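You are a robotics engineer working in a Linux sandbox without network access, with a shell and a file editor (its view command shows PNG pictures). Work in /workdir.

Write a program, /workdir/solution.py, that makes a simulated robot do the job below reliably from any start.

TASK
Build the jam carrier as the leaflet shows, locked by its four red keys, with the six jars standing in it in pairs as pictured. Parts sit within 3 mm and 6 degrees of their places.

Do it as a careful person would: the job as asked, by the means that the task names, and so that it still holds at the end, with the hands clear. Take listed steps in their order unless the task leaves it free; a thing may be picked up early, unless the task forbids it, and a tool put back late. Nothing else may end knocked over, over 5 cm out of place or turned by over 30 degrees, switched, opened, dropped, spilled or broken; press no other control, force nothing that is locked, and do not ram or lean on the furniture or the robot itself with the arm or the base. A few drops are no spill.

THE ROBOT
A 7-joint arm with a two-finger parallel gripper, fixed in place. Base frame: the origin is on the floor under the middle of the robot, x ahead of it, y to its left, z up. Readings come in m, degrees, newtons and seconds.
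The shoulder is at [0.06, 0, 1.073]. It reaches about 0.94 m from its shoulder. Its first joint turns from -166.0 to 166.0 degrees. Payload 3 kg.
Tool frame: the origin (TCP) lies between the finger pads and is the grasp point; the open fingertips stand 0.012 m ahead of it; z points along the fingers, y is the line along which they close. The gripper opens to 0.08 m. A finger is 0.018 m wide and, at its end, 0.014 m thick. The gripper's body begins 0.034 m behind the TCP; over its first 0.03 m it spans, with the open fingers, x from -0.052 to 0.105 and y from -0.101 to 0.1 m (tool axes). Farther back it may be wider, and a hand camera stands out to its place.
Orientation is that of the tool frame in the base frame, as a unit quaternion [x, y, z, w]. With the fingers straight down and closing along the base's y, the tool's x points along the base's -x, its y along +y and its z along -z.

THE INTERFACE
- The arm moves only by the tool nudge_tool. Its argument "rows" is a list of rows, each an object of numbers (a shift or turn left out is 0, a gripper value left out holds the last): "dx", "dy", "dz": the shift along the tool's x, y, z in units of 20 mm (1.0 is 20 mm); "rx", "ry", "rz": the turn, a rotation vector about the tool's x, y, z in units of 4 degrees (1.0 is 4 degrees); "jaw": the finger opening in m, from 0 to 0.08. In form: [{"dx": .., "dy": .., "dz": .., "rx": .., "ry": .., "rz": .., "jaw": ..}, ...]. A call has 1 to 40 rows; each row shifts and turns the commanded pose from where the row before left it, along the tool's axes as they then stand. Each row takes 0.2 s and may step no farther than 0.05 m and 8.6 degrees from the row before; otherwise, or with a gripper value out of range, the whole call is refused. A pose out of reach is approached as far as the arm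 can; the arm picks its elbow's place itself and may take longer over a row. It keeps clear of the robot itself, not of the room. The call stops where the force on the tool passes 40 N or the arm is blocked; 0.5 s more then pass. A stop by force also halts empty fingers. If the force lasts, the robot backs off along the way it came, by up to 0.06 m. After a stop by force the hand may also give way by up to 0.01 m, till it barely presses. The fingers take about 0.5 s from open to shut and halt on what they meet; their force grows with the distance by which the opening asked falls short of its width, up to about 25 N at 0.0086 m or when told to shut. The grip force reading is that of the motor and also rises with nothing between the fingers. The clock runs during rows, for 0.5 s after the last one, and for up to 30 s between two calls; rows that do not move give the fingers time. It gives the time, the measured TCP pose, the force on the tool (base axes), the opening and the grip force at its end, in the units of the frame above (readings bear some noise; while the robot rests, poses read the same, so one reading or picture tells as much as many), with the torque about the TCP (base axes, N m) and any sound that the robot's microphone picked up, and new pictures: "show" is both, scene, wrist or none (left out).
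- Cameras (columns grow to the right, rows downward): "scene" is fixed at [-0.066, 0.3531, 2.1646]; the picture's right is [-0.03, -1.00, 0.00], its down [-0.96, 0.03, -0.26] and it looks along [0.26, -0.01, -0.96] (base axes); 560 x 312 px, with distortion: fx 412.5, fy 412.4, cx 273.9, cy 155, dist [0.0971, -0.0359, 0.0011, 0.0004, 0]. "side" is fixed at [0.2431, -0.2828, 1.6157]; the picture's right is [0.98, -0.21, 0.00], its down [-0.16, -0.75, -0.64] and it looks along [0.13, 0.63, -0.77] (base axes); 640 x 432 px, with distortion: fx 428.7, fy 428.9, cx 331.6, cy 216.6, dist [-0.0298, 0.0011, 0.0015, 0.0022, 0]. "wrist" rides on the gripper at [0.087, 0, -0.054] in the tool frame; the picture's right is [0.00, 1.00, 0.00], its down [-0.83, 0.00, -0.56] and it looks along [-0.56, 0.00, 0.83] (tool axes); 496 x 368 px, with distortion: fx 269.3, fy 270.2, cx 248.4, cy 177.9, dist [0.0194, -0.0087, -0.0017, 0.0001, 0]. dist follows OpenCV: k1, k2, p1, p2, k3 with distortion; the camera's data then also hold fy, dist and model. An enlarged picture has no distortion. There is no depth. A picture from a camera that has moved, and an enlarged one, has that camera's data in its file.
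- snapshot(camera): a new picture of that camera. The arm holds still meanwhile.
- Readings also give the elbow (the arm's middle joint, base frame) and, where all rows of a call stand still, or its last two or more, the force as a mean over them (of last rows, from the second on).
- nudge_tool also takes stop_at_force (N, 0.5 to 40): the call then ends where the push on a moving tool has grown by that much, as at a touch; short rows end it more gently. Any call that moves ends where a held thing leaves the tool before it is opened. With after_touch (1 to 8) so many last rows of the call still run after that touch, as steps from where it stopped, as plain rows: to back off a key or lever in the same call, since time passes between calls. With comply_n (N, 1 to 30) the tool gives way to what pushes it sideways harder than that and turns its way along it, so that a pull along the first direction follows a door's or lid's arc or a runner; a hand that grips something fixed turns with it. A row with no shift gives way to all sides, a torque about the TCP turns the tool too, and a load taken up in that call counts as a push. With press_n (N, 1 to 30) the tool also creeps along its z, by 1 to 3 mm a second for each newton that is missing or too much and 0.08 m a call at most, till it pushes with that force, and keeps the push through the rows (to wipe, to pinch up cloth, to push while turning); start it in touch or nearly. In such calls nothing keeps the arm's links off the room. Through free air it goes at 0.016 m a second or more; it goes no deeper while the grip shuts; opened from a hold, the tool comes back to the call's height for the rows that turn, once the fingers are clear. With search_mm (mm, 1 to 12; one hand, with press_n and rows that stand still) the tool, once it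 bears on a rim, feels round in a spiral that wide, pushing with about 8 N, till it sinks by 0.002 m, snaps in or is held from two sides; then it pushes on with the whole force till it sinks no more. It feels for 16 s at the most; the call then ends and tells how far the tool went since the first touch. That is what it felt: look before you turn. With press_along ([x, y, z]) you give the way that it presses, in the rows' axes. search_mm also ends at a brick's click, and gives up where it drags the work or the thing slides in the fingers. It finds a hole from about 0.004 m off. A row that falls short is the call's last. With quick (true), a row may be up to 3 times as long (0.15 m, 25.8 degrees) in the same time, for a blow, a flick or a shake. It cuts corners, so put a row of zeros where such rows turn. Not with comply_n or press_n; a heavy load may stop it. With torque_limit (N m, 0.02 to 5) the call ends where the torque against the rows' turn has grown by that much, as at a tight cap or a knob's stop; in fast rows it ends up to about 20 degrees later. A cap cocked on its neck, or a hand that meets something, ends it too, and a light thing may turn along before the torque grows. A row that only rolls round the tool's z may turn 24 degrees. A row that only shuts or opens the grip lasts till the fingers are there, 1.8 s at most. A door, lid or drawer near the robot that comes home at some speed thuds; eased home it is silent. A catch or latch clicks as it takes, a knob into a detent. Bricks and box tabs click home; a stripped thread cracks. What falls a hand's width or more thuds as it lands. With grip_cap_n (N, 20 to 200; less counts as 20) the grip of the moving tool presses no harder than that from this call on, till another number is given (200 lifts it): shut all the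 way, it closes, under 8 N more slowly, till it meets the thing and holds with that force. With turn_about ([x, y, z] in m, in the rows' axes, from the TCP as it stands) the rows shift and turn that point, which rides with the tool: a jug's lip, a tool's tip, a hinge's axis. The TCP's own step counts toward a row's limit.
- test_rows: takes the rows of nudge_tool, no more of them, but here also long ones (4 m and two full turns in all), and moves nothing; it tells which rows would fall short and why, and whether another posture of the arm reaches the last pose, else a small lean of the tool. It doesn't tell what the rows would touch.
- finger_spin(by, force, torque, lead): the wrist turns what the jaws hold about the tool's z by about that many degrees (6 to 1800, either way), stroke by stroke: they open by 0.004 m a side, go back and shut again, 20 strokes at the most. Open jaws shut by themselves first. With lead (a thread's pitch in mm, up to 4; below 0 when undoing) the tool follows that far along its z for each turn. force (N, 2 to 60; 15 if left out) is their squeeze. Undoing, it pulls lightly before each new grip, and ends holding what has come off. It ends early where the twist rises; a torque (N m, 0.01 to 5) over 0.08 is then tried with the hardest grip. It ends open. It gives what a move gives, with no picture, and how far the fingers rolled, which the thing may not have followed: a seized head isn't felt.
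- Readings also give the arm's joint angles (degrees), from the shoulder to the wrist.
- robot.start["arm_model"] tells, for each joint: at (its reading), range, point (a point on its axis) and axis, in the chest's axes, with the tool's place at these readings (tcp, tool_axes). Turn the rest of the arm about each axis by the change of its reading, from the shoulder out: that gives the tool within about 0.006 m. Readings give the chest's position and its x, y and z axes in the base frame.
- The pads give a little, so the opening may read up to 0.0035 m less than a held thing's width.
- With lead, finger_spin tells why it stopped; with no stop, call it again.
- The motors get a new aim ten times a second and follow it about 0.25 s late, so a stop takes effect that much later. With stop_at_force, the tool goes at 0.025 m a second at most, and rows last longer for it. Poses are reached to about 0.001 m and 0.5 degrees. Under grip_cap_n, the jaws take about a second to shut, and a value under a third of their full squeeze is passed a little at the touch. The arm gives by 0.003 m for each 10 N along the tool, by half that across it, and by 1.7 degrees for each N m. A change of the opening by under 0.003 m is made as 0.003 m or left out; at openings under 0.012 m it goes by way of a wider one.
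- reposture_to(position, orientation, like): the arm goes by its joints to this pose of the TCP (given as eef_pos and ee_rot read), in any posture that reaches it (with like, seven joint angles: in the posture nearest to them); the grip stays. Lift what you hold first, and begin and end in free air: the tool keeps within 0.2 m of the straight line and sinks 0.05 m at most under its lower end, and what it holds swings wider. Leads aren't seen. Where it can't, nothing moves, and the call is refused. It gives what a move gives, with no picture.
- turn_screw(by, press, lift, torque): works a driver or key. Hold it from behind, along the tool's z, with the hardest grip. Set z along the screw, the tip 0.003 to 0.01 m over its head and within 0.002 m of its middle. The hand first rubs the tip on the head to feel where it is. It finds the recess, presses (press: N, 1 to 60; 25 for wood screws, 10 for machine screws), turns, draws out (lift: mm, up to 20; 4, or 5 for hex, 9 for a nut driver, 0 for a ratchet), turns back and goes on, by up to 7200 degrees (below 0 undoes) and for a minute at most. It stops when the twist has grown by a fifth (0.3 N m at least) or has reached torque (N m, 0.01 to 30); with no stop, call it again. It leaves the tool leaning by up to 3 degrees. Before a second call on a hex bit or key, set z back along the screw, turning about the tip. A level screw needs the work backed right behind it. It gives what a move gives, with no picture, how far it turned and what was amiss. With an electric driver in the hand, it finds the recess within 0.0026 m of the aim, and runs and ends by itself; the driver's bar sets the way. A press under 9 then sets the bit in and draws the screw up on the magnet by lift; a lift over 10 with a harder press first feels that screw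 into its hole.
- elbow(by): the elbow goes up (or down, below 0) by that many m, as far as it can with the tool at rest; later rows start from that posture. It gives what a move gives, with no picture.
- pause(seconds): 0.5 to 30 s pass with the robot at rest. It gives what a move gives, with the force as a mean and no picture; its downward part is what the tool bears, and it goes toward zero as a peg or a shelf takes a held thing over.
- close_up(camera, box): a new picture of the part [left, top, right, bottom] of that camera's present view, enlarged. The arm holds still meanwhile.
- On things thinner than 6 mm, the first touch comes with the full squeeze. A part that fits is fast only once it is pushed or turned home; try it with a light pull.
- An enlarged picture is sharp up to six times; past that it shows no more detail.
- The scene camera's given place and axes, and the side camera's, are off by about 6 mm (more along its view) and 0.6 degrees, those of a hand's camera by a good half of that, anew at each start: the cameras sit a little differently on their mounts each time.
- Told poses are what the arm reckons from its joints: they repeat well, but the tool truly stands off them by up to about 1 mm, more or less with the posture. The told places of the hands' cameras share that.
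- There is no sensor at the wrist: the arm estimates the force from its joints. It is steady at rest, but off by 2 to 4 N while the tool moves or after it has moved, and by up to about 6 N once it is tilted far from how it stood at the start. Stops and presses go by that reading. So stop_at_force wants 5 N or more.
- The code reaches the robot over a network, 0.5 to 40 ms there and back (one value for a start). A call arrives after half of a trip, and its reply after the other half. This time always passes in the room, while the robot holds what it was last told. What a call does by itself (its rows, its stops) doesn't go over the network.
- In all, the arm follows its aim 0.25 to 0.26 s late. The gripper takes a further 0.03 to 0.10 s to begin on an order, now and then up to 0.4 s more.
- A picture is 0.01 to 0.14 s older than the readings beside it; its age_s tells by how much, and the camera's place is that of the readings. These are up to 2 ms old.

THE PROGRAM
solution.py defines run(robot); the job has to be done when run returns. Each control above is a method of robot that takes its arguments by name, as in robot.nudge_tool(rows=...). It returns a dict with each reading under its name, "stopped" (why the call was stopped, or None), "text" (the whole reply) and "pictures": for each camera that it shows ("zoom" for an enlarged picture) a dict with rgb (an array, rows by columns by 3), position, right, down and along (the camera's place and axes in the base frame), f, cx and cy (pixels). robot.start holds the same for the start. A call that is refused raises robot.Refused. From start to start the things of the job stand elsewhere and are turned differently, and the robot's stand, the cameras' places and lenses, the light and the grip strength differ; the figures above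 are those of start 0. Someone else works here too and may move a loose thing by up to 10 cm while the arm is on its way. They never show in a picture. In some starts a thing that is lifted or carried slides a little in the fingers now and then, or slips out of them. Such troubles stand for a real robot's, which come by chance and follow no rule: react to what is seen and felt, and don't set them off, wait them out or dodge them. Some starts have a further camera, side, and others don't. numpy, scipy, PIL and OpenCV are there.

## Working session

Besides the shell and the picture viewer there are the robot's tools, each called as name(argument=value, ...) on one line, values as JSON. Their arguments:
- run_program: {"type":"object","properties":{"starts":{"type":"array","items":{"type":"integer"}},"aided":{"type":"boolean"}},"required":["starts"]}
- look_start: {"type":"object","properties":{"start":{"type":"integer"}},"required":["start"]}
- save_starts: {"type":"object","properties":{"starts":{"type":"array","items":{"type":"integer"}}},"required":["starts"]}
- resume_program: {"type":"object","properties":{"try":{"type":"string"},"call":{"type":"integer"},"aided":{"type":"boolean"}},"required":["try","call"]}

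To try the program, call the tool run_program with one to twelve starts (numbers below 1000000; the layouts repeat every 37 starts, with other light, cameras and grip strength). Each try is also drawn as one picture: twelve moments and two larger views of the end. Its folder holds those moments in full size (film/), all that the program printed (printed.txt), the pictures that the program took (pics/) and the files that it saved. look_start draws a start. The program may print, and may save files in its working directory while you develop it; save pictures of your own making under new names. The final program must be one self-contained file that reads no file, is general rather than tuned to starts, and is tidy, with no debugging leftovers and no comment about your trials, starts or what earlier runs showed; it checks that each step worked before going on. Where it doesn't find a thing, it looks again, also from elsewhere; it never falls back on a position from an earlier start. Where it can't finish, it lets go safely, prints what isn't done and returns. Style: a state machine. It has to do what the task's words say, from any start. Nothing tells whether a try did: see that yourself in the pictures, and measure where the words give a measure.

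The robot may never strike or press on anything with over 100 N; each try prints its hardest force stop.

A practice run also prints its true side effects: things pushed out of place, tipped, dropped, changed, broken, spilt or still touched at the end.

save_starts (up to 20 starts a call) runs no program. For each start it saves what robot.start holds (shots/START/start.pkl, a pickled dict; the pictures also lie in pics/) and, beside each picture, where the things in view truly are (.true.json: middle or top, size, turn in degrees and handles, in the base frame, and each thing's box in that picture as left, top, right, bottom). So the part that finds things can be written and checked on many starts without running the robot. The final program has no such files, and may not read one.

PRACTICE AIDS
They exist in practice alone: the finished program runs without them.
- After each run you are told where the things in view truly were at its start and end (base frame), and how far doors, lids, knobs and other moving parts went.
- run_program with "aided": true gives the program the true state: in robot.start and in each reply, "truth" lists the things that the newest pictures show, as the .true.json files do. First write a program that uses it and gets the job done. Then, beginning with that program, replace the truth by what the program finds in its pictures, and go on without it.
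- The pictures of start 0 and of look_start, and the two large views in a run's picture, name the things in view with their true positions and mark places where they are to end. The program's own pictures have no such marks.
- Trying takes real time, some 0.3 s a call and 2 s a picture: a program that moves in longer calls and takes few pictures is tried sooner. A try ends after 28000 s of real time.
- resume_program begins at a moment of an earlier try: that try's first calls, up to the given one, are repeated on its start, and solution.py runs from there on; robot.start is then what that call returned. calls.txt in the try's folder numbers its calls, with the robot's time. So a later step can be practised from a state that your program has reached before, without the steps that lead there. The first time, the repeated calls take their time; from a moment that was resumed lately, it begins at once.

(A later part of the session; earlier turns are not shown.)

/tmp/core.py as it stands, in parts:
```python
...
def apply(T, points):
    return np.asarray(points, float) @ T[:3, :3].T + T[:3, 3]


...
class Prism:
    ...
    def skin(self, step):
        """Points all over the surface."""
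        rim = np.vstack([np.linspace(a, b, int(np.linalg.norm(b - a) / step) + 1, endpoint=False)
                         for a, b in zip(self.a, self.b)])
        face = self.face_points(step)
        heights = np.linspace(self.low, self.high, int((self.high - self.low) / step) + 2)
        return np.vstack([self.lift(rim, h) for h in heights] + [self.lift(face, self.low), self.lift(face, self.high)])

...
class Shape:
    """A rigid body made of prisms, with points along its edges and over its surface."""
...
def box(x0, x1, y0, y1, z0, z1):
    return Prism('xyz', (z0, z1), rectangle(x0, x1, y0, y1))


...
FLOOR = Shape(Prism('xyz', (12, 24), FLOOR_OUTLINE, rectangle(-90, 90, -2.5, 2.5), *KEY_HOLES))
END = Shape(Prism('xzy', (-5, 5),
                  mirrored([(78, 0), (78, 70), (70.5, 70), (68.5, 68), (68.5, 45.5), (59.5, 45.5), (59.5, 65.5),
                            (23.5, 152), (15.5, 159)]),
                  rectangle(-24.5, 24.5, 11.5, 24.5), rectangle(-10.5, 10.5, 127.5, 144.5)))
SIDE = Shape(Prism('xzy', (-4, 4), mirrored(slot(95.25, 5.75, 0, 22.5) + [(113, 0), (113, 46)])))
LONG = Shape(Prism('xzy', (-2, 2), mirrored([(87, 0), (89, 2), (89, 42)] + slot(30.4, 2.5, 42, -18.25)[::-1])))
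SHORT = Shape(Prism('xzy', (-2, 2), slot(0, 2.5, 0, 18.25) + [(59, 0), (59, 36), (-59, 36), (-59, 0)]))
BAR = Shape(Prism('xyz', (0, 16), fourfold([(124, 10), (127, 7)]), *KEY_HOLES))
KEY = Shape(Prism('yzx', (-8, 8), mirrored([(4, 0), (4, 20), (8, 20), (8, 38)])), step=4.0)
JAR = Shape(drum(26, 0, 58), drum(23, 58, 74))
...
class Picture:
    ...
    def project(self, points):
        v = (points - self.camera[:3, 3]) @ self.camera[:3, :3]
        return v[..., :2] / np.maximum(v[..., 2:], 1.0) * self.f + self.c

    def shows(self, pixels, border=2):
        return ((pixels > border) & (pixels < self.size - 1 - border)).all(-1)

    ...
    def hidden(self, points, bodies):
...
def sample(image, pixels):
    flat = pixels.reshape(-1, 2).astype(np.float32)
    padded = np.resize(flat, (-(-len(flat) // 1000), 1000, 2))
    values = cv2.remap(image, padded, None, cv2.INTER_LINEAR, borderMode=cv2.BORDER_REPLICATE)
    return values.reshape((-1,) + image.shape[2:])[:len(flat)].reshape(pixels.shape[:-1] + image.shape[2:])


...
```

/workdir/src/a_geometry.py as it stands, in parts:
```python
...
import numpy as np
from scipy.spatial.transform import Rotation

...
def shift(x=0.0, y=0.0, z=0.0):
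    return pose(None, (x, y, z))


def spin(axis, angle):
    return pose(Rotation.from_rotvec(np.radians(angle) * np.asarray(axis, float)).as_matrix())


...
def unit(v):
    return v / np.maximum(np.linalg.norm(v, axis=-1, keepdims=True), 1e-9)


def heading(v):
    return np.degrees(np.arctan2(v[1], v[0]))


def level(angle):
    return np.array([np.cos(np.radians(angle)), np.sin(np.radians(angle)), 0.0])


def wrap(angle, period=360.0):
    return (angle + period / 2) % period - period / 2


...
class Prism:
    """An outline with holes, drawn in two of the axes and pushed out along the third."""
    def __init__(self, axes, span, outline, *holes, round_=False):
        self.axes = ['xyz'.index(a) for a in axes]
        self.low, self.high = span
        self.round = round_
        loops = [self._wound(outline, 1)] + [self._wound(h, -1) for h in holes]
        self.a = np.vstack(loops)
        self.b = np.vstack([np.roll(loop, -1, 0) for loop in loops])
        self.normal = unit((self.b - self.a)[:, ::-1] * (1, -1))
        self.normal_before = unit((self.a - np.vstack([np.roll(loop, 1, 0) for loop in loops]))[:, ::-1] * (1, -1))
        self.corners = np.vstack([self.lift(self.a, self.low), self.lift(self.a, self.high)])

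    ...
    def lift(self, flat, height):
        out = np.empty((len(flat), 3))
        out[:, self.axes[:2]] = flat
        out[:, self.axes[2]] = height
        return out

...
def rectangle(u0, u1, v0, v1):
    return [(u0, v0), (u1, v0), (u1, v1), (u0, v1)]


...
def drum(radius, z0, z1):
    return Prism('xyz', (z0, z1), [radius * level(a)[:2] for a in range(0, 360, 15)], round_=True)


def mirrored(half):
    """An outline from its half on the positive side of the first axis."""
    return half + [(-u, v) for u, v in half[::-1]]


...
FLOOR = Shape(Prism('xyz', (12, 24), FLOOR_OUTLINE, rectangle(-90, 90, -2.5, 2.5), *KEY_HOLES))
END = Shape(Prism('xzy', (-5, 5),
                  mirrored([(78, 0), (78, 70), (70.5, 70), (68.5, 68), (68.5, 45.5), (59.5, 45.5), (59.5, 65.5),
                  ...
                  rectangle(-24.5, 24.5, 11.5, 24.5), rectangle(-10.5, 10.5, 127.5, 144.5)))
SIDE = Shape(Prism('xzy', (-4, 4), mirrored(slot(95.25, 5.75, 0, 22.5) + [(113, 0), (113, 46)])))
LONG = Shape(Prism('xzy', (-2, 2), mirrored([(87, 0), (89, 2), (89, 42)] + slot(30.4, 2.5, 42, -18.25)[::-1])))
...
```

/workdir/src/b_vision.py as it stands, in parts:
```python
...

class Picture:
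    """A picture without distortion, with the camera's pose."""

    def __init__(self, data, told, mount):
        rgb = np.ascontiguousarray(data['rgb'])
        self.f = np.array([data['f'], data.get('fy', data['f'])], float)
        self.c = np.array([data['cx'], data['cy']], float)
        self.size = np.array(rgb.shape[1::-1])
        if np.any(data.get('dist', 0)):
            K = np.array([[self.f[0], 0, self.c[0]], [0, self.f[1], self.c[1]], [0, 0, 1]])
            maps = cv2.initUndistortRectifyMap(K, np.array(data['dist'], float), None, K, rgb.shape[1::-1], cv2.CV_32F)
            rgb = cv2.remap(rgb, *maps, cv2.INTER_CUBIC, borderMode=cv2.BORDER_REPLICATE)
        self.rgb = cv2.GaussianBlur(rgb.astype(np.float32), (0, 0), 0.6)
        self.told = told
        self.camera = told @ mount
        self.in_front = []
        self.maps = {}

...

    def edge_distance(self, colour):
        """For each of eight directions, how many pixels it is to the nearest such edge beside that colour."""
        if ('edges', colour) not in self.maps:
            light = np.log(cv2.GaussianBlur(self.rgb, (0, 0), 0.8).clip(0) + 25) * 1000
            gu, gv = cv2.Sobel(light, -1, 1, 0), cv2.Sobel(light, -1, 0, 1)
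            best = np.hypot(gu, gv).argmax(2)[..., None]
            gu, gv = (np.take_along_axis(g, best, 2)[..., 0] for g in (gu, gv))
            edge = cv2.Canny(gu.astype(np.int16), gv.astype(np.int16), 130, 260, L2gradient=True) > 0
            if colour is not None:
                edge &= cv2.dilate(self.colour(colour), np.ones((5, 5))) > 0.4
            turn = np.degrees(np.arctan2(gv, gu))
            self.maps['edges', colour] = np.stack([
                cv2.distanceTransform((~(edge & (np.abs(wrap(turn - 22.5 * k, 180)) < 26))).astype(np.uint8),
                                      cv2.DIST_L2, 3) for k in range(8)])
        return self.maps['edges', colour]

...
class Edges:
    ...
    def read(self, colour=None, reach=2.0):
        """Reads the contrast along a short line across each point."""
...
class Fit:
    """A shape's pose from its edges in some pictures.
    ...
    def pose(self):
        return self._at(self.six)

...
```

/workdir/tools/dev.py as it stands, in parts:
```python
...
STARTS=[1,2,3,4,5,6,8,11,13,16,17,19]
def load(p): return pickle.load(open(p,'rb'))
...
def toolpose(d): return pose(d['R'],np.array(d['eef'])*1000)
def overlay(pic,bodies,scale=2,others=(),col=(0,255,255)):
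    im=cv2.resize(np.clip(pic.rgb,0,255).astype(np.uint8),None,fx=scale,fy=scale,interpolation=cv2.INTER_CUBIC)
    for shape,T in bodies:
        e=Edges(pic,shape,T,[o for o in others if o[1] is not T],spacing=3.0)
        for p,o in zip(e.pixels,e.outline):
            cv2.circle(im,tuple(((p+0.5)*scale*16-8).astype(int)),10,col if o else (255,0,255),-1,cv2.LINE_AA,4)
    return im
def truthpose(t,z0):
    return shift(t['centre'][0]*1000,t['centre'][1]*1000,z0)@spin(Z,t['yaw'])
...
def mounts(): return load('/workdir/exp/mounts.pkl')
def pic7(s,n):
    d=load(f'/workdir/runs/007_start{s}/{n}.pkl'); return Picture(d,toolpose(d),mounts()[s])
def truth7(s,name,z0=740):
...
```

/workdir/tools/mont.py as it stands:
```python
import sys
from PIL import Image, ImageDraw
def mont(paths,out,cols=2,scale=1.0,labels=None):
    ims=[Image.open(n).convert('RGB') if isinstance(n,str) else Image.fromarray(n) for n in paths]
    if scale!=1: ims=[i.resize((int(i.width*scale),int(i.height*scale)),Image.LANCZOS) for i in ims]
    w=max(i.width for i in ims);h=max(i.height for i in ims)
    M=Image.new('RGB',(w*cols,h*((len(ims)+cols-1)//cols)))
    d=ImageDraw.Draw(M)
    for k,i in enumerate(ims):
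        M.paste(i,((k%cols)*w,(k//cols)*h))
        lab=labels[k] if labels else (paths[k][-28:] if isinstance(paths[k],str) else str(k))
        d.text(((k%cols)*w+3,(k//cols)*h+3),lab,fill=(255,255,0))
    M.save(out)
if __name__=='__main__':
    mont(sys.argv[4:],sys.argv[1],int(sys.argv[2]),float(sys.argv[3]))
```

```bash
cd /workdir
cat > /tmp/t10.py <<'E'
import sys; sys.path.insert(0,'/workdir/tools'); sys.path.insert(0,'/tmp')
from dev import *
S={'carrier floor':(FLOOR,740),'carrier end':(END,748),'carrier side':(SIDE,748),'short divider':(SHORT,748),'long divider':(LONG,748),'handle bar':(BAR,740),'wooden key':(KEY,None),'damson jam jar':(JAR,740),'quince jam jar':(JAR,740)}
cols={'carrier floor':(255,255,150),'carrier end':(200,200,100),'carrier side':(0,255,0),'short divider':(255,150,0),'long divider':(255,150,0),'handle bar':(255,100,0),'wooden key':(255,0,0),'damson jam jar':(200,0,255),'quince jam jar':(255,255,0),'rack':(140,70,40),'rack2':(140,70,40)}
cv=np.zeros((900,1500,3),np.uint8); out={}
for s in STARTS:
    TT=load(f'runs/007_start{s}/truth.pkl'); bodies=[]
    for t in TT:
        sh,z=S[t['name']]
        if t['tilt']>10: continue
        bodies.append((t['name'],sh,truthpose(t,z or t['foot_top_z'][0]*1000)))
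    L=[b for b in bodies if b[0]=='long divider'][0][2]
    bodies.append(('rack',Shape(box(-125,125,-58,58,-1,0)),L))
    tabs=[]
    for n in ['sv0','sv1','sv2','fl0','fl2','er0','sr0','key1a','key2b']:
        if not os.path.exists(f'runs/007_start{s}/{n}.pkl'): continue
        p=pic7(s,n); lg=np.log(p.rgb.clip(0)+6); ch=np.stack([lg[...,0]-lg[...,1],lg[...,2]-lg[...,1]],-1)
        F=bodies[0][2]; ring=apply(F,[[x,y,0] for x in (-110,-100,100,110) for y in (-60,-50,50,60)]+[[x,y,0] for x in range(-80,80,20) for y in (-90,90)]); px=p.project(ring); ok=p.shows(px)
        if n=='sv1': tab=np.median(sample(ch,px[ok]),0); tl=np.median(sample(p.rgb,px[ok]),0); pad=np.median(p.rgb[285:300,60:75].reshape(-1,3),0)
        tabs.append((p,ch,n))
    print(s,'table',tab,tl)
    for p,ch,n in tabs:
        for name,sh,T in bodies:
            pts=apply(T,sh.middle+(sh.skin-sh.middle)*0.85 if name!='rack' else sh.skin)
            if 'jar' in name: pts=apply(T,sh.skin[sh.skin[:,2]>73]*(0.8,0.8,1))
            if name=='wooden key': pts=apply(T,[[0,0,30],[2,2,32],[-2,2,28]])
            if name in('carrier side','short divider','long divider','carrier end'): pts=pts[pts[:,2]>772]
            pts=pts[np.random.rand(len(pts))<40/len(pts)]
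            px=p.project(pts); ok=p.shows(px,8)&(px[:,1]<245)&~p.hidden(pts,[(b[1],b[2]) for b in bodies if b[2] is not T and b[0]!='rack']+([(LONG,L)] if name=='rack' else []))
            if not ok.any(): continue
            c=sample(ch,px[ok])-tab; l=sample(p.rgb,px[ok]).max(1)
            out.setdefault(name,[]).append(np.c_[np.degrees(np.arctan2(c[:,1],c[:,0])),np.hypot(*c.T),l,c])
            for a,b in c: cv2.circle(cv,(int(500+a*600),int(350-b*500)),1,cols[name],-1)
for k,v in out.items():
    v=np.vstack(v); print(k,len(v),'hue',np.percentile(v[:,0],[3,10,50,90,97]),'sat',np.percentile(v[:,1],[3,10,50,90,97]),'max',np.percentile(v[:,2],[3,10,50,90,97]))
cv2.line(cv,(500,0),(500,900),(90,90,90)); cv2.line(cv,(0,350),(1500,350),(90,90,90))
mont([cv],'pics/m.png',1,0.8)
E
python3 /tmp/t10.py
```

```text
1 table [-0.05  0.08] [113.07 119.96 128.79]
2 table [ 0.02 -0.04] [114.11 112.23 107.18]
3 table [ 0.03 -0.01] [120.43 116.35 110.35]
4 table [-0.    0.06] [118.24 116.61 122.47]
5 table [-0.01  0.03] [119.57 120.51 124.91]
6 table [-0.02  0.04] [117.76 121.25 127.23]
8 table [-0.06  0.06] [ 92.81  99.21 105.15]
11 table [-0.02 -0.  ] [131.91 133.78 125.4 ]
13 table [ 0.01 -0.04] [140.19 138.27 134.17]
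16 table [-0.03  0.03] [111.14 114.62 118.95]
17 table [-0.02  0.03] [131.15 133.97 138.2 ]
19 table [ 0.05 -0.02] [128.8  120.99 118.44]
carrier floor 2418 hue [-76.72 -74.29 -70.26 -66.76 -65.2 ] sat [0.25 0.28 0.36 0.43 0.51] max [116.53 169.62 228.18 245.7  253.59]
carrier end 1319 hue [-69.5  -68.44 -66.31 -62.48 -60.14] sat [0.32 0.36 0.44 0.51 0.53] max [ 79.31 107.81 165.9  200.86 211.59]
carrier side 3456 hue [-152.54 -151.53 -148.97 -142.21 -130.58] sat [0.24 0.39 0.51 0.59 0.64] max [ 53.97  64.81 116.15 151.86 162.21]
short divider 2796 hue [-59.78 -57.92 -55.4  -52.96 -51.49] sat [0.33 0.36 0.41 0.49 0.51] max [111.54 125.95 168.38 207.24 218.8 ]
long divider 1558 hue [-59.67 -58.04 -55.18 -52.91 -51.86] sat [0.35 0.37 0.44 0.52 0.54] max [ 81.36 105.13 148.24 198.05 212.06]
handle bar 1694 hue [-61.77 -60.49 -57.04 -52.22 -48.3 ] sat [0.34 0.42 0.51 0.58 0.61] max [ 69.56 110.25 202.18 230.5  241.37]
damson jam jar 2374 hue [54.28 54.77 57.72 60.66 62.46] sat [0.34 0.39 0.48 0.96 1.02] max [137.6  146.49 170.44 196.8  208.94]
rack 1215 hue [-54.82 -47.47 -37.8  -33.48 -31.  ] sat [0.19 0.23 0.32 0.41 0.46] max [ 35.98  42.89  72.49 103.86 118.37]
wooden key 481 hue [-6.29 -4.75 -3.37 -2.05 -1.54] sat [0.86 0.88 0.94 1.03 1.1 ] max [128.14 154.53 195.51 219.15 230.21]
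quince jam jar 629 hue [-88.18 -84.03 -80.98 -77.99 -76.63] sat [0.4  0.46 0.6  1.14 1.31] max [193.44 202.75 234.24 250.01 254.77]
```

View /workdir/pics/m.png

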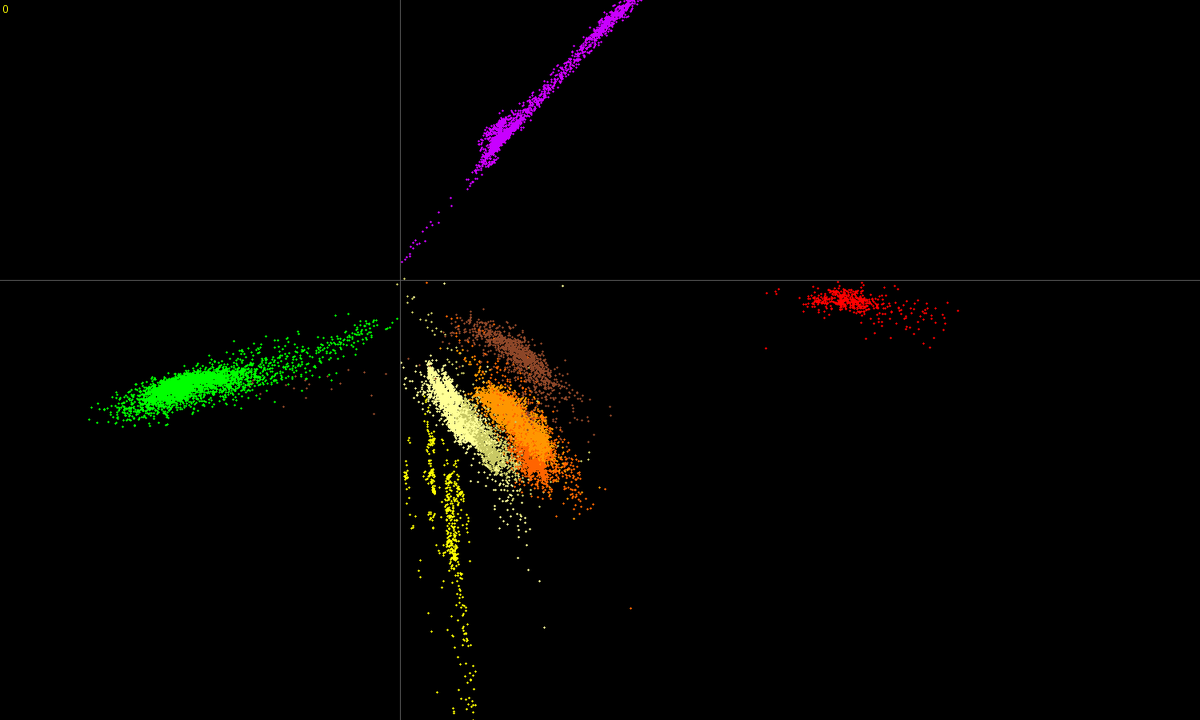

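```bash
cd /workdir && cat >> src/a_geometry.py <<'E'
LID = Shape(drum(23, 60, 74))


def rack(length, width, top, rows):
    rails = [[(y + s * (half + 6), 8), (y + s * (half + 6), top), (y + s * half, top), (y + s * half, 8)][::-s]
             for y, half in rows for s in (-1, 1)]
    return Shape(Prism('yzx', (-length, length), [(width, 8), (width, 0), (-width, 0), (-width, 8)] + sum(rails, [])))


END_RACK = rack(84, 46, 29, [(-25, 5.5), (25, 5.5)])
SIDE_RACK = rack(130, 82, 22, [(-60, 2.5), (-20, 2.5), (20, 4.5), (60, 4.5)])
BLOCK_HOLES = (-75, -25, 25, 75)
BLOCK = Shape(Prism('xyz', (0, 24), rectangle(-100, 100, -22, 22),
                    *[rectangle(x - 8.5, x + 8.5, -4.5, 4.5) for x in BLOCK_HOLES]))
LEAFLET = Shape(Prism('yzx', (-210, 210), [(0, 3), (149, 260), (152, 258), (3, 1)]), step=12.0)
POT = Shape(drum(50, 0, 80), step=12.0)
E
python3 - <<'E'
s=open('/workdir/src/b_vision.py').read()
s=s.replace('''class Picture:
    """A picture without distortion, with the camera's pose."""
''','''# Hue (degrees) and least saturation in the plane of log(red / green) and log(blue / green), the table being grey.
HUES = dict(wood=(-81, -61, 0.2), orange=(-63, -46, 0.28), brown=(-52, -22, 0.17), green=(-168, -124, 0.22),
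            red=(-14, 10, 0.45), purple=(42, 74, 0.25), yellow=(-98, -73, 0.36), clay=(-42, -18, 0.55))


def ramp(value, width):
    return np.clip(0.5 + value / width, 0, 1)


class Picture:
    """A picture without distortion, with the camera's pose and the hand's parts that are in front."""
''')
s=s.replace("def __init__(self, data, told, mount):","def __init__(self, data, tool, mount, in_front=(), grey=(0, 0)):")
s=s.replace('''        self.told = told
        self.camera = told @ mount
        self.in_front = []
''','''        self.tool, self.camera = tool, tool @ mount
        self.in_front, self.grey = list(in_front), grey
''')
s=s.replace('''    def edge_distance(self''','''    def chroma(self):
        light = np.log(cv2.GaussianBlur(self.rgb, (0, 0), 0.6).clip(0) + 6)
        return light[..., [0, 2]] - light[..., [1]] - np.float32(self.grey)

    def colour(self, name):
        """How much each pixel is of that colour, from 0 to 1."""
        if name not in self.maps:
            chroma = self.chroma()
            hue, saturation = heading(chroma.transpose(2, 0, 1)), np.linalg.norm(chroma, axis=2)
            light = self.rgb.max(2)
            if name == 'paper':
                share = ramp(0.2 - saturation, 0.08) * ramp(light / np.median(light[saturation < 0.1]) - 1.17, 0.12)
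            else:
                low, high, least = HUES[name]
                share = ramp(hue - low, 6) * ramp(high - hue, 6) * ramp(saturation - least, 0.1)
            self.maps[name] = share.astype(np.float32)
        return self.maps[name]

    def silhouette(self, bodies, grow=0):
        mask = np.zeros(self.size[::-1], np.uint8)
        for shape, T in bodies:
            for prism in shape.prisms:
                low, high = (self.project(apply(T, prism.lift(prism.a, h))) for h in (prism.low, prism.high))
                ahead = prism.following
                faces = [low[prism.outer], high[prism.outer]] + list(np.stack([low, low[ahead], high[ahead], high], 1))
                for face in faces:
                    cv2.fillPoly(mask, [np.clip(face * 8, -8e4, 8e4).astype(np.int32)], 1, shift=3)
        return cv2.dilate(mask, np.ones((2 * grow + 1,) * 2, np.uint8)) > 0

    def edge_distance(self''')
s+='''

class Search:
    """Looks for a shape of some colour anywhere on a patch of the table.

    `known` lists the things found so far as shape, pose and colour: what they cover tells nothing.
    """

    def __init__(self, pictures, colour, known, table, middle, radius, cell):
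        self.pictures, self.colour, self.table, self.cell = pictures, colour, table, cell
        self.known = [(shape, T) for shape, T, _ in known]
        self.corner = np.asarray(middle[:2], float) - radius
        self.count = int(2 * radius / cell) + 1
        self.layers, self.evidence = {}, []
        for p in pictures:
            own = p.colour(colour)
            blind = p.silhouette(p.in_front + [(s, T) for s, T, c in known if c == colour], 2)
            blind |= p.silhouette(self.known) & (own < 0.5)
            self.evidence.append(np.dstack([own * ~blind, ~blind]).astype(np.float32))

    def _layer(self, height):
        """Over a level plane: how much the pictures show the colour on average, and at the least."""
        if height not in self.layers:
            steps = np.arange(self.count) * self.cell
            points = np.stack(np.broadcast_arrays(steps[:, None] + self.corner[0], steps + self.corner[1],
                                                  self.table + height), -1)
            total, least = 0, np.ones(points.shape[:2])
            for p, evidence in zip(self.pictures, self.evidence):
                pixels = p.project(points)
                seen = sample(evidence, pixels) * p.shows(pixels)[..., None]
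                total, least = total + seen, np.minimum(least, seen[..., 0] + 1 - seen[..., 1])
            mean = total[..., 0] / (total[..., 1] + 0.3)
            self.layers[height] = mean, np.minimum(least, mean)
        return self.layers[height]

    def _probes(self, shape, rest):
        """Points on the resting shape and in a ring round its top, in a few levels."""
        skin = apply(rest, shape.skin)
        top = skin[:, 2].max()
        inner = apply(rest, shape.middle + (shape.skin - shape.middle) * 0.9)
        inner = inner[np.random.default_rng(0).permutation(len(inner))[:80]]
        levels = np.unique(np.round(np.linspace(inner[:, 2].min(), inner[:, 2].max(), 2 + int(top / 40))))
        inner[:, 2] = levels[np.abs(inner[:, 2:] - levels).argmin(1)]
        crown = skin[skin[:, 2] > top - 3, :2]
        gap = 2 + 1.5 * self.cell
        ring = np.vstack([crown + gap * level(a)[:2] for a in range(0, 360, 45)])
        ring = ring[cKDTree(skin[:, :2]).query(ring)[0] > 0.93 * gap]
        ring = ring[np.random.default_rng(0).permutation(len(ring))[:50]]
        return inner, np.c_[ring, np.full(len(ring), levels[-1])]

    def guesses(self, shape, rest, period, most):
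        """The likeliest poses of the shape resting so, with their scores."""
        rest = shift(*-apply(rest, shape.middle)[:2]) @ rest
        inner, ring = self._probes(shape, rest)
        reach = np.abs(inner[:, :2]).max(0)
        smooth = cv2.blur(self._layer(np.sort(inner[:, 2])[len(inner) // 2])[0], (int(reach.min() / self.cell) + 1,) * 2)
        seeds = np.argwhere(smooth > max(0.15, np.sort(smooth.ravel())[-2500:][0]))
        yaws = np.arange(0, period, np.clip(np.degrees(1.5 * self.cell / reach.max()), 3, 15))
        score = np.zeros((len(yaws), len(seeds)))
        for row, yaw in zip(score, yaws):
            for points, which, weight in ((inner, 0, 1 / len(inner)), (ring, 1, -0.7 / max(len(ring), 1))):
                steps = np.round(apply(spin(Z, yaw), points)[:, :2] / self.cell).astype(int)
                for height in np.unique(points[:, 2]):
                    cells = np.clip(seeds[:, None] + steps[points[:, 2] == height], 0, self.count - 1)
                    row += weight * self._layer(height)[which][cells[..., 0], cells[..., 1]].sum(1)
        found = []
        while len(found) < most and score.size and score.max() > 0.15:
            k, n = np.unravel_index(score.argmax(), score.shape)
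            found.append((score[k, n], shift(*self.corner + seeds[n] * self.cell, self.table) @ spin(Z, yaws[k]) @ rest))
            close = np.linalg.norm(seeds - seeds[n], axis=1) * self.cell < max(reach.min(), 0.5 * reach.max())
            score[np.ix_(np.abs(wrap(yaws - yaws[k], period)) < 35, close)] = 0
        return found

    def fill(self, shape, T):
        """How well the colour fills the shape's picture and ends at its outline."""
        inside, outside = np.zeros(2), np.zeros(2)
        for p, evidence in zip(self.pictures, self.evidence):
            mask = p.silhouette([(shape, T)]).astype(np.uint8)
            inside += evidence[cv2.erode(mask, np.ones((3, 3))) > 0].sum(0)
            outside += evidence[cv2.dilate(mask, np.ones((9, 9))) > cv2.dilate(mask, np.ones((3, 3)))].sum(0)
        return inside[0] / (inside[1] + 20) - outside[0] / (outside[1] + 20)

    def best(self, shape, rests=(np.eye(4),), period=180, most=3):
        """Fits of the likeliest poses, the best first; each has a `merit` from 0 to 1."""
        guesses = sorted((g for rest in rests for g in self.guesses(shape, rest, period, most)), key=lambda g: -g[0])
        fits = []
        for score, guess in guesses:
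            if score > 0.45 * guesses[0][0]:
                loose = self.cell + 1
                slack = (loose, loose, 0.5, 0.2, 0.2, np.clip(np.degrees(1.5 * loose / shape.radius), 2, 8))
                fit = Fit(shape, guess, self.pictures, slack, shift(*apply(guess, shape.middle)), self.known, self.colour)
                fit.merit = (fit.support + self.fill(shape, fit.pose)) / 2
                fits.append(fit)
        return sorted(fits, key=lambda f: -f.merit)
'''
open('/workdir/src/b_vision.py','w').write(s)
s=open('/workdir/src/a_geometry.py').read()
s=s.replace("from scipy.spatial.transform","from scipy.spatial import cKDTree\nfrom scipy.spatial.transform")
s=s.replace('''        self.b = np.vstack([np.roll(loop, -1, 0) for loop in loops])
''','''        self.outer = slice(len(loops[0]))
        starts = np.cumsum([0] + [len(loop) for loop in loops])
        self.following = np.concatenate([np.roll(np.arange(a, b), -1) for a, b in zip(starts, starts[1:])])
        self.b = self.a[self.following]
''')
s=s.replace('''unit((self.a - np.vstack([np.roll(loop, 1, 0) for loop in loops]))[:, ::-1] * (1, -1))''','''self.normal[np.argsort(self.following)]''')
s+='''FINGER = Shape(Prism('yzx', (-9.5, 9.5), [(-0.5, 10), (14.5, 10), (15, -6), (27, -22), (27, -36), (14, -36), (14, -22),
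                                          (6, -7), (-0.5, -7)]))


def fingers(tool, gap):
    return [(FINGER, tool @ spin(Z, a) @ shift(0, gap / 2, 0)) for a in (0, 180)]
'''
open('/workdir/src/a_geometry.py','w').write(s)
s=open('/workdir/tools/dev.py').read()
s=s.replace("return Picture(d,toolpose(d),mounts()[s])","return Picture(d,toolpose(d),mounts()[s],fingers(toolpose(d),80),GREY[s])")
s+='''GREY={1:(-.05,.08),2:(.02,-.04),3:(.03,-.01),4:(0,.06),5:(-.01,.03),6:(-.02,.04),8:(-.06,.06),11:(-.02,0),13:(.01,-.04),16:(-.03,.03),17:(-.02,.03),19:(.05,-.02)}
'''
open('/workdir/tools/dev.py','w').write(s)
E
cat > /tmp/t11.py <<'E'
import sys; sys.path.insert(0,'/workdir/tools')
from dev import *
ims=[]; W={}
for s in eval(sys.argv[1]):
    pics=[pic7(s,n) for n in ('sv0','sv1','sv2','fl0','fl3','er0') if os.path.exists(f'runs/007_start{s}/{n}.pkl')]
    mid=pics[1].camera[:3,3]; mid=np.array([60,0,0])+unit((mid-(60,0,0))*(1,1,0))*600
    known=[]; line=''; t=time.time()
    def go(name,shape,col,n=1,period=180,cell=4,rests=(np.eye(4),),most=3):
        global line
        for k in range(n):
            f=Search(pics,col,known,740,mid,680,cell).best(shape,rests,period,most)
            if not f: line+=f' {name} NONE'; continue
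            line+=f' {name} '+'/'.join('%.2f'%x.merit for x in f[:2]); known.append((JAR if shape is LID else shape,f[0].pose,col))
    go('floor',FLOOR,'wood'); 
    go('srack',SIDE_RACK,'brown',period=360); go('erack',END_RACK,'brown')
    go('end',END,'wood',2,rests=[shift(0,0,8)]); go('block',BLOCK,'wood'); go('bar',BAR,'orange')
    for c in ('red','yellow','purple'): go(c,LID,c,2,period=1)
    go('leaf',LEAFLET,'paper',period=360,cell=8)
    print(s,line,round(time.time()-t,1)); W[s]=known
    ims+=[overlay(p,[k[:2] for k in known],1) for p in pics[:3]]
mont(ims,'pics/m.png',3)
E
python3 /tmp/t11.py "[1,2,4]"
```

```text
1  floor 0.89/0.31 srack 0.59/0.46 erack 0.39/0.32 end 0.54/0.23 end 0.89/0.27 block 0.14/0.12 bar 0.81/0.60 red 0.72/0.66 red 0.66/0.31 yellow 0.81/0.79 yellow 0.79/0.46 purple 0.82/0.79 purple 0.72 leaf 0.16/0.07 10.1
2  floor 0.84/0.34 srack 0.55/0.36 erack 0.39/0.33 end 0.30/0.24 end 0.24/0.24 block 0.65/0.32 bar 0.83/0.66 red 0.76/0.64 red 0.64/0.61 yellow 0.87/0.85 yellow 0.85 purple 0.77/0.76 purple 0.76/0.76 leaf 0.22/0.22 9.2
4  floor 0.81/0.27 srack 0.52/0.41 erack 0.38/0.37 end 0.42/0.23 end 0.23/0.10 block 0.29/0.26 bar 0.75/0.56 red 0.73/0.68 red 0.68/0.30 yellow 0.81/0.81 yellow 0.81 purple 0.80/0.79 purple 0.79 leaf 0.18/0.15 9.7
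```

View /workdir/pics/m.png

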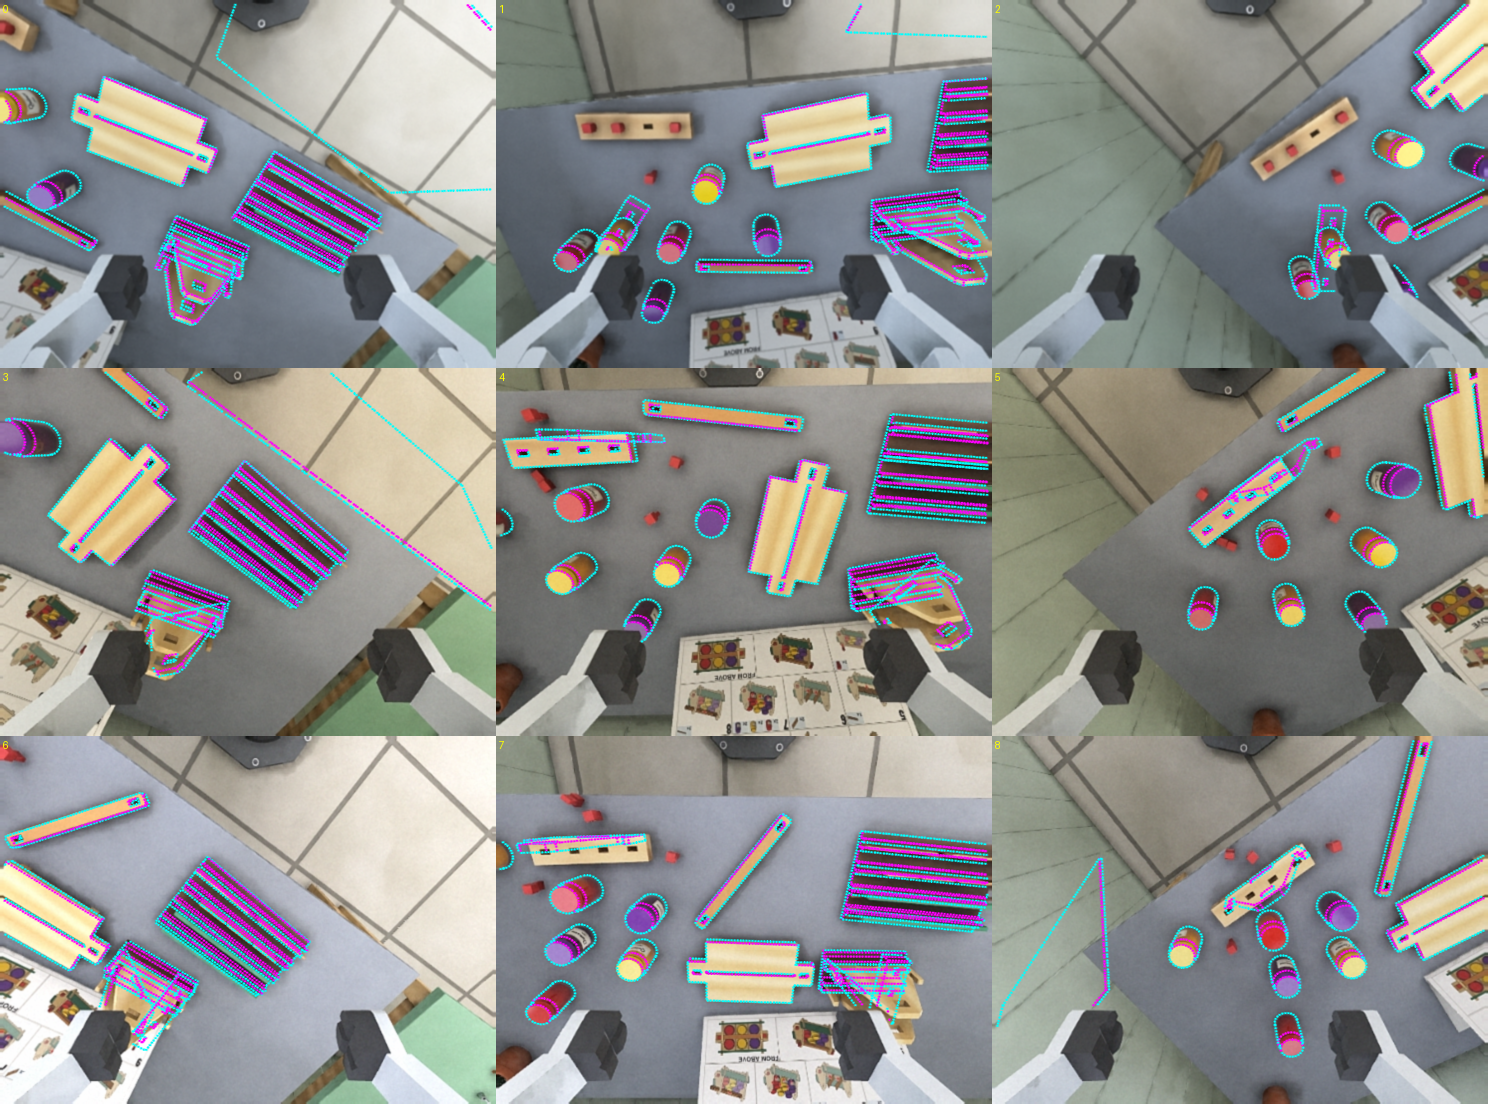

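```bash
cd /workdir && python3 - <<'E'
s=open('/workdir/src/b_vision.py').read()
s=s.replace("HUES = dict(wood=(-81, -61, 0.2), orange=(-63, -46, 0.28), brown","HUES = dict(wood=(-81, -47, 0.2), brown")
i=s.index('    def _probes'); j=s.index('    def guesses')
s=s[:i]+'''    def _probes(self, shape, rest):
        """Points on the resting shape and in rings round it, in a few levels."""
        random = np.random.default_rng(0)
        skin = apply(rest, shape.skin)
        inner = random.permutation(apply(rest, shape.middle + (shape.skin - shape.middle) * 0.9))[:80]
        low, high = inner[:, 2].min(), inner[:, 2].max()
        levels = np.unique(np.round(np.linspace(low, high, 2 + int((high - low) / 40))))
        inner[:, 2] = levels[np.abs(inner[:, 2:] - levels).argmin(1)]
        gap, rings = 2 + 1.5 * self.cell, []
        for height in levels:
            cut = skin[np.abs(skin[:, 2] - height) < 8, :2]
            ring = np.vstack([cut + gap * level(a)[:2] for a in range(0, 360, 45)])
            ring = ring[cKDTree(cut).query(ring)[0] > 0.93 * gap]
            rings.append(np.c_[ring, np.full(len(ring), height)])
        return inner, random.permutation(np.vstack(rings))[:60]

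'''+s[j:]
open('/workdir/src/b_vision.py','w').write(s)
s=open('/workdir/src/a_geometry.py').read()
i=s.index("END = Shape("); j=s.index("SIDE = Shape(")
s=s[:i]+'''END_OUTLINE = mirrored([(78, 0), (78, 70), (70.5, 70), (68.5, 68), (68.5, 45.5), (59.5, 45.5), (59.5, 65.5),
                        (23.5, 152), (15.5, 159)])
END = Shape(Prism('xzy', (-5, 5), END_OUTLINE, rectangle(-24.5, 24.5, 11.5, 24.5), rectangle(-10.5, 10.5, 127.5, 144.5)))
RACKED_ENDS = Shape(*[Prism('xzy', (y - 5, y + 5), [(u, max(v + 8, 29)) for u, v in END_OUTLINE]) for y in (-25, 25)])
'''+s[j:]
open('/workdir/src/a_geometry.py','w').write(s)
s=open('/tmp/t11.py').read()
s=s.replace("go('erack',END_RACK,'brown')","go('ends',RACKED_ENDS,'wood'); known.append((END_RACK,known[-1][1],'brown'))")
s=s.replace("go('end',END,'wood',2,rests=[shift(0,0,8)]); go('block',BLOCK,'wood'); go('bar',BAR,'orange')","")
s=s.replace("    go('leaf',LEAFLET,'paper',period=360,cell=8)","    known[1]=(SIDE_RACK,known[1][1],'wood'); go('block',BLOCK,'wood'); go('bar',BAR,'wood'); mid=mid+unit(mid-(60,0,0))*280; rad=420; go('leaf',LEAFLET,'paper',period=360,cell=8)")
s=s.replace("740,mid,680","740,mid,rad").replace("known=[];","known=[]; rad=680;")
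s+="pickle.dump({s:[(T,c) for sh,T,c in k] for s,k in W.items()},open('/tmp/W.pkl','wb'))\n"
s=s.replace("for p in pics[:3]]","for p in pics[1:2]]").replace("'pics/m.png',3","'pics/m.png',4")
open('/tmp/t11.py','w').write(s)
E
python3 /tmp/t11.py "STARTS"
```

```text
1  floor 0.89/0.36 srack 0.60/0.39 ends 0.30/0.25 red 0.73/0.66 red 0.66/0.32 yellow 0.81/0.81 yellow 0.81 purple 0.79/0.72 purple 0.72 block 0.52/0.42 bar 0.84/0.61 leaf 0.35/0.12 8.9
2  floor 0.85/0.35 srack 0.55/0.36 ends 0.38/0.21 red 0.76/0.65 red 0.65/0.61 yellow 0.87/0.86 yellow 0.86 purple 0.77/0.76 purple 0.77/0.76 block 0.87/0.52 bar 0.82/0.65 leaf 0.15/0.11 8.2
3  floor 0.88/0.34 srack 0.49/0.41 ends 0.28/0.20 red 0.72/0.70 red 0.70/0.67 yellow 0.85/0.82 yellow 0.82 purple 0.81/0.80 purple 0.80 block 0.82/0.60 bar 0.84/0.67 leaf 0.31/0.10 7.8
4  floor 0.80/0.31 srack 0.47/0.44 ends 0.77/0.32 red 0.73/0.68 red 0.68/0.30 yellow 0.81/0.79 yellow 0.79 purple 0.80/0.80 purple 0.80 block 0.80/0.53 bar 0.83/0.66 leaf 0.19/0.12 7.8
5  floor 0.90/0.33 srack 0.55/0.46 ends 0.32/0.29 red 0.74/0.70 red 0.70/0.47 yellow 0.83/0.82 yellow 0.82 purple 0.79/0.74 purple 0.74 block 0.85/0.54 bar 0.85/0.62 leaf 0.50/0.17 7.8
6  floor 0.89/0.37 srack 0.32/0.27 ends 0.37/0.31 red 0.67/0.65 red 0.65/0.27 yellow 0.86/0.84 yellow 0.84 purple 0.79/0.76 purple 0.76 block 0.86/0.56 bar 0.85/0.65 leaf 0.44/0.11 7.9
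8  floor 0.85/0.35 srack 0.43/0.35 ends 0.37/0.29 red 0.70/0.69 red 0.67/0.21 yellow 0.80/0.80 yellow 0.80 purple 0.74/0.72 purple 0.72 block 0.83/0.56 bar 0.77/0.58 leaf 0.15/0.11 7.9
11  floor 0.86/0.35 srack 0.38/0.31 ends 0.36/0.34 red 0.69/0.60 red 0.60/0.35 yellow 0.83/0.81 yellow 0.81 purple 0.73/0.69 purple 0.69 block 0.86/0.51 bar 0.83/0.63 leaf 0.15/0.11 8.0
13  floor 0.80/0.35 srack 0.54/0.28 ends 0.33/0.31 red 0.68/0.67 red 0.60 yellow 0.83/0.73 yellow 0.73 purple 0.71/0.70 purple 0.70 block 0.71/0.44 bar 0.75/0.56 leaf 0.14/0.13 7.9
16  floor 0.84/0.30 srack 0.38/0.35 ends 0.78/0.26 red 0.70/0.66 red 0.66/0.63 yellow 0.79/0.75 yellow 0.75 purple 0.75/0.74 purple 0.74 block 0.83/0.39 bar 0.86/0.62 leaf 0.09/0.08 7.8
17  floor 0.86/0.35 srack 0.39/0.35 ends 0.26/0.24 red 0.65/0.63 red 0.63/0.34 yellow 0.81/0.80 yellow 0.80 purple 0.77/0.75 purple 0.75 block 0.85/0.52 bar 0.85/0.63 leaf 0.13/0.08 8.2
19  floor 0.85/0.31 srack 0.55/0.39 ends 0.38/0.36 red 0.64/0.63 red 0.63/0.32 yellow 0.83/0.82 yellow 0.82 purple 0.77/0.75 purple 0.75 block 0.83/0.64 bar 0.75/0.56 leaf 0.15/0.14 8.0
```

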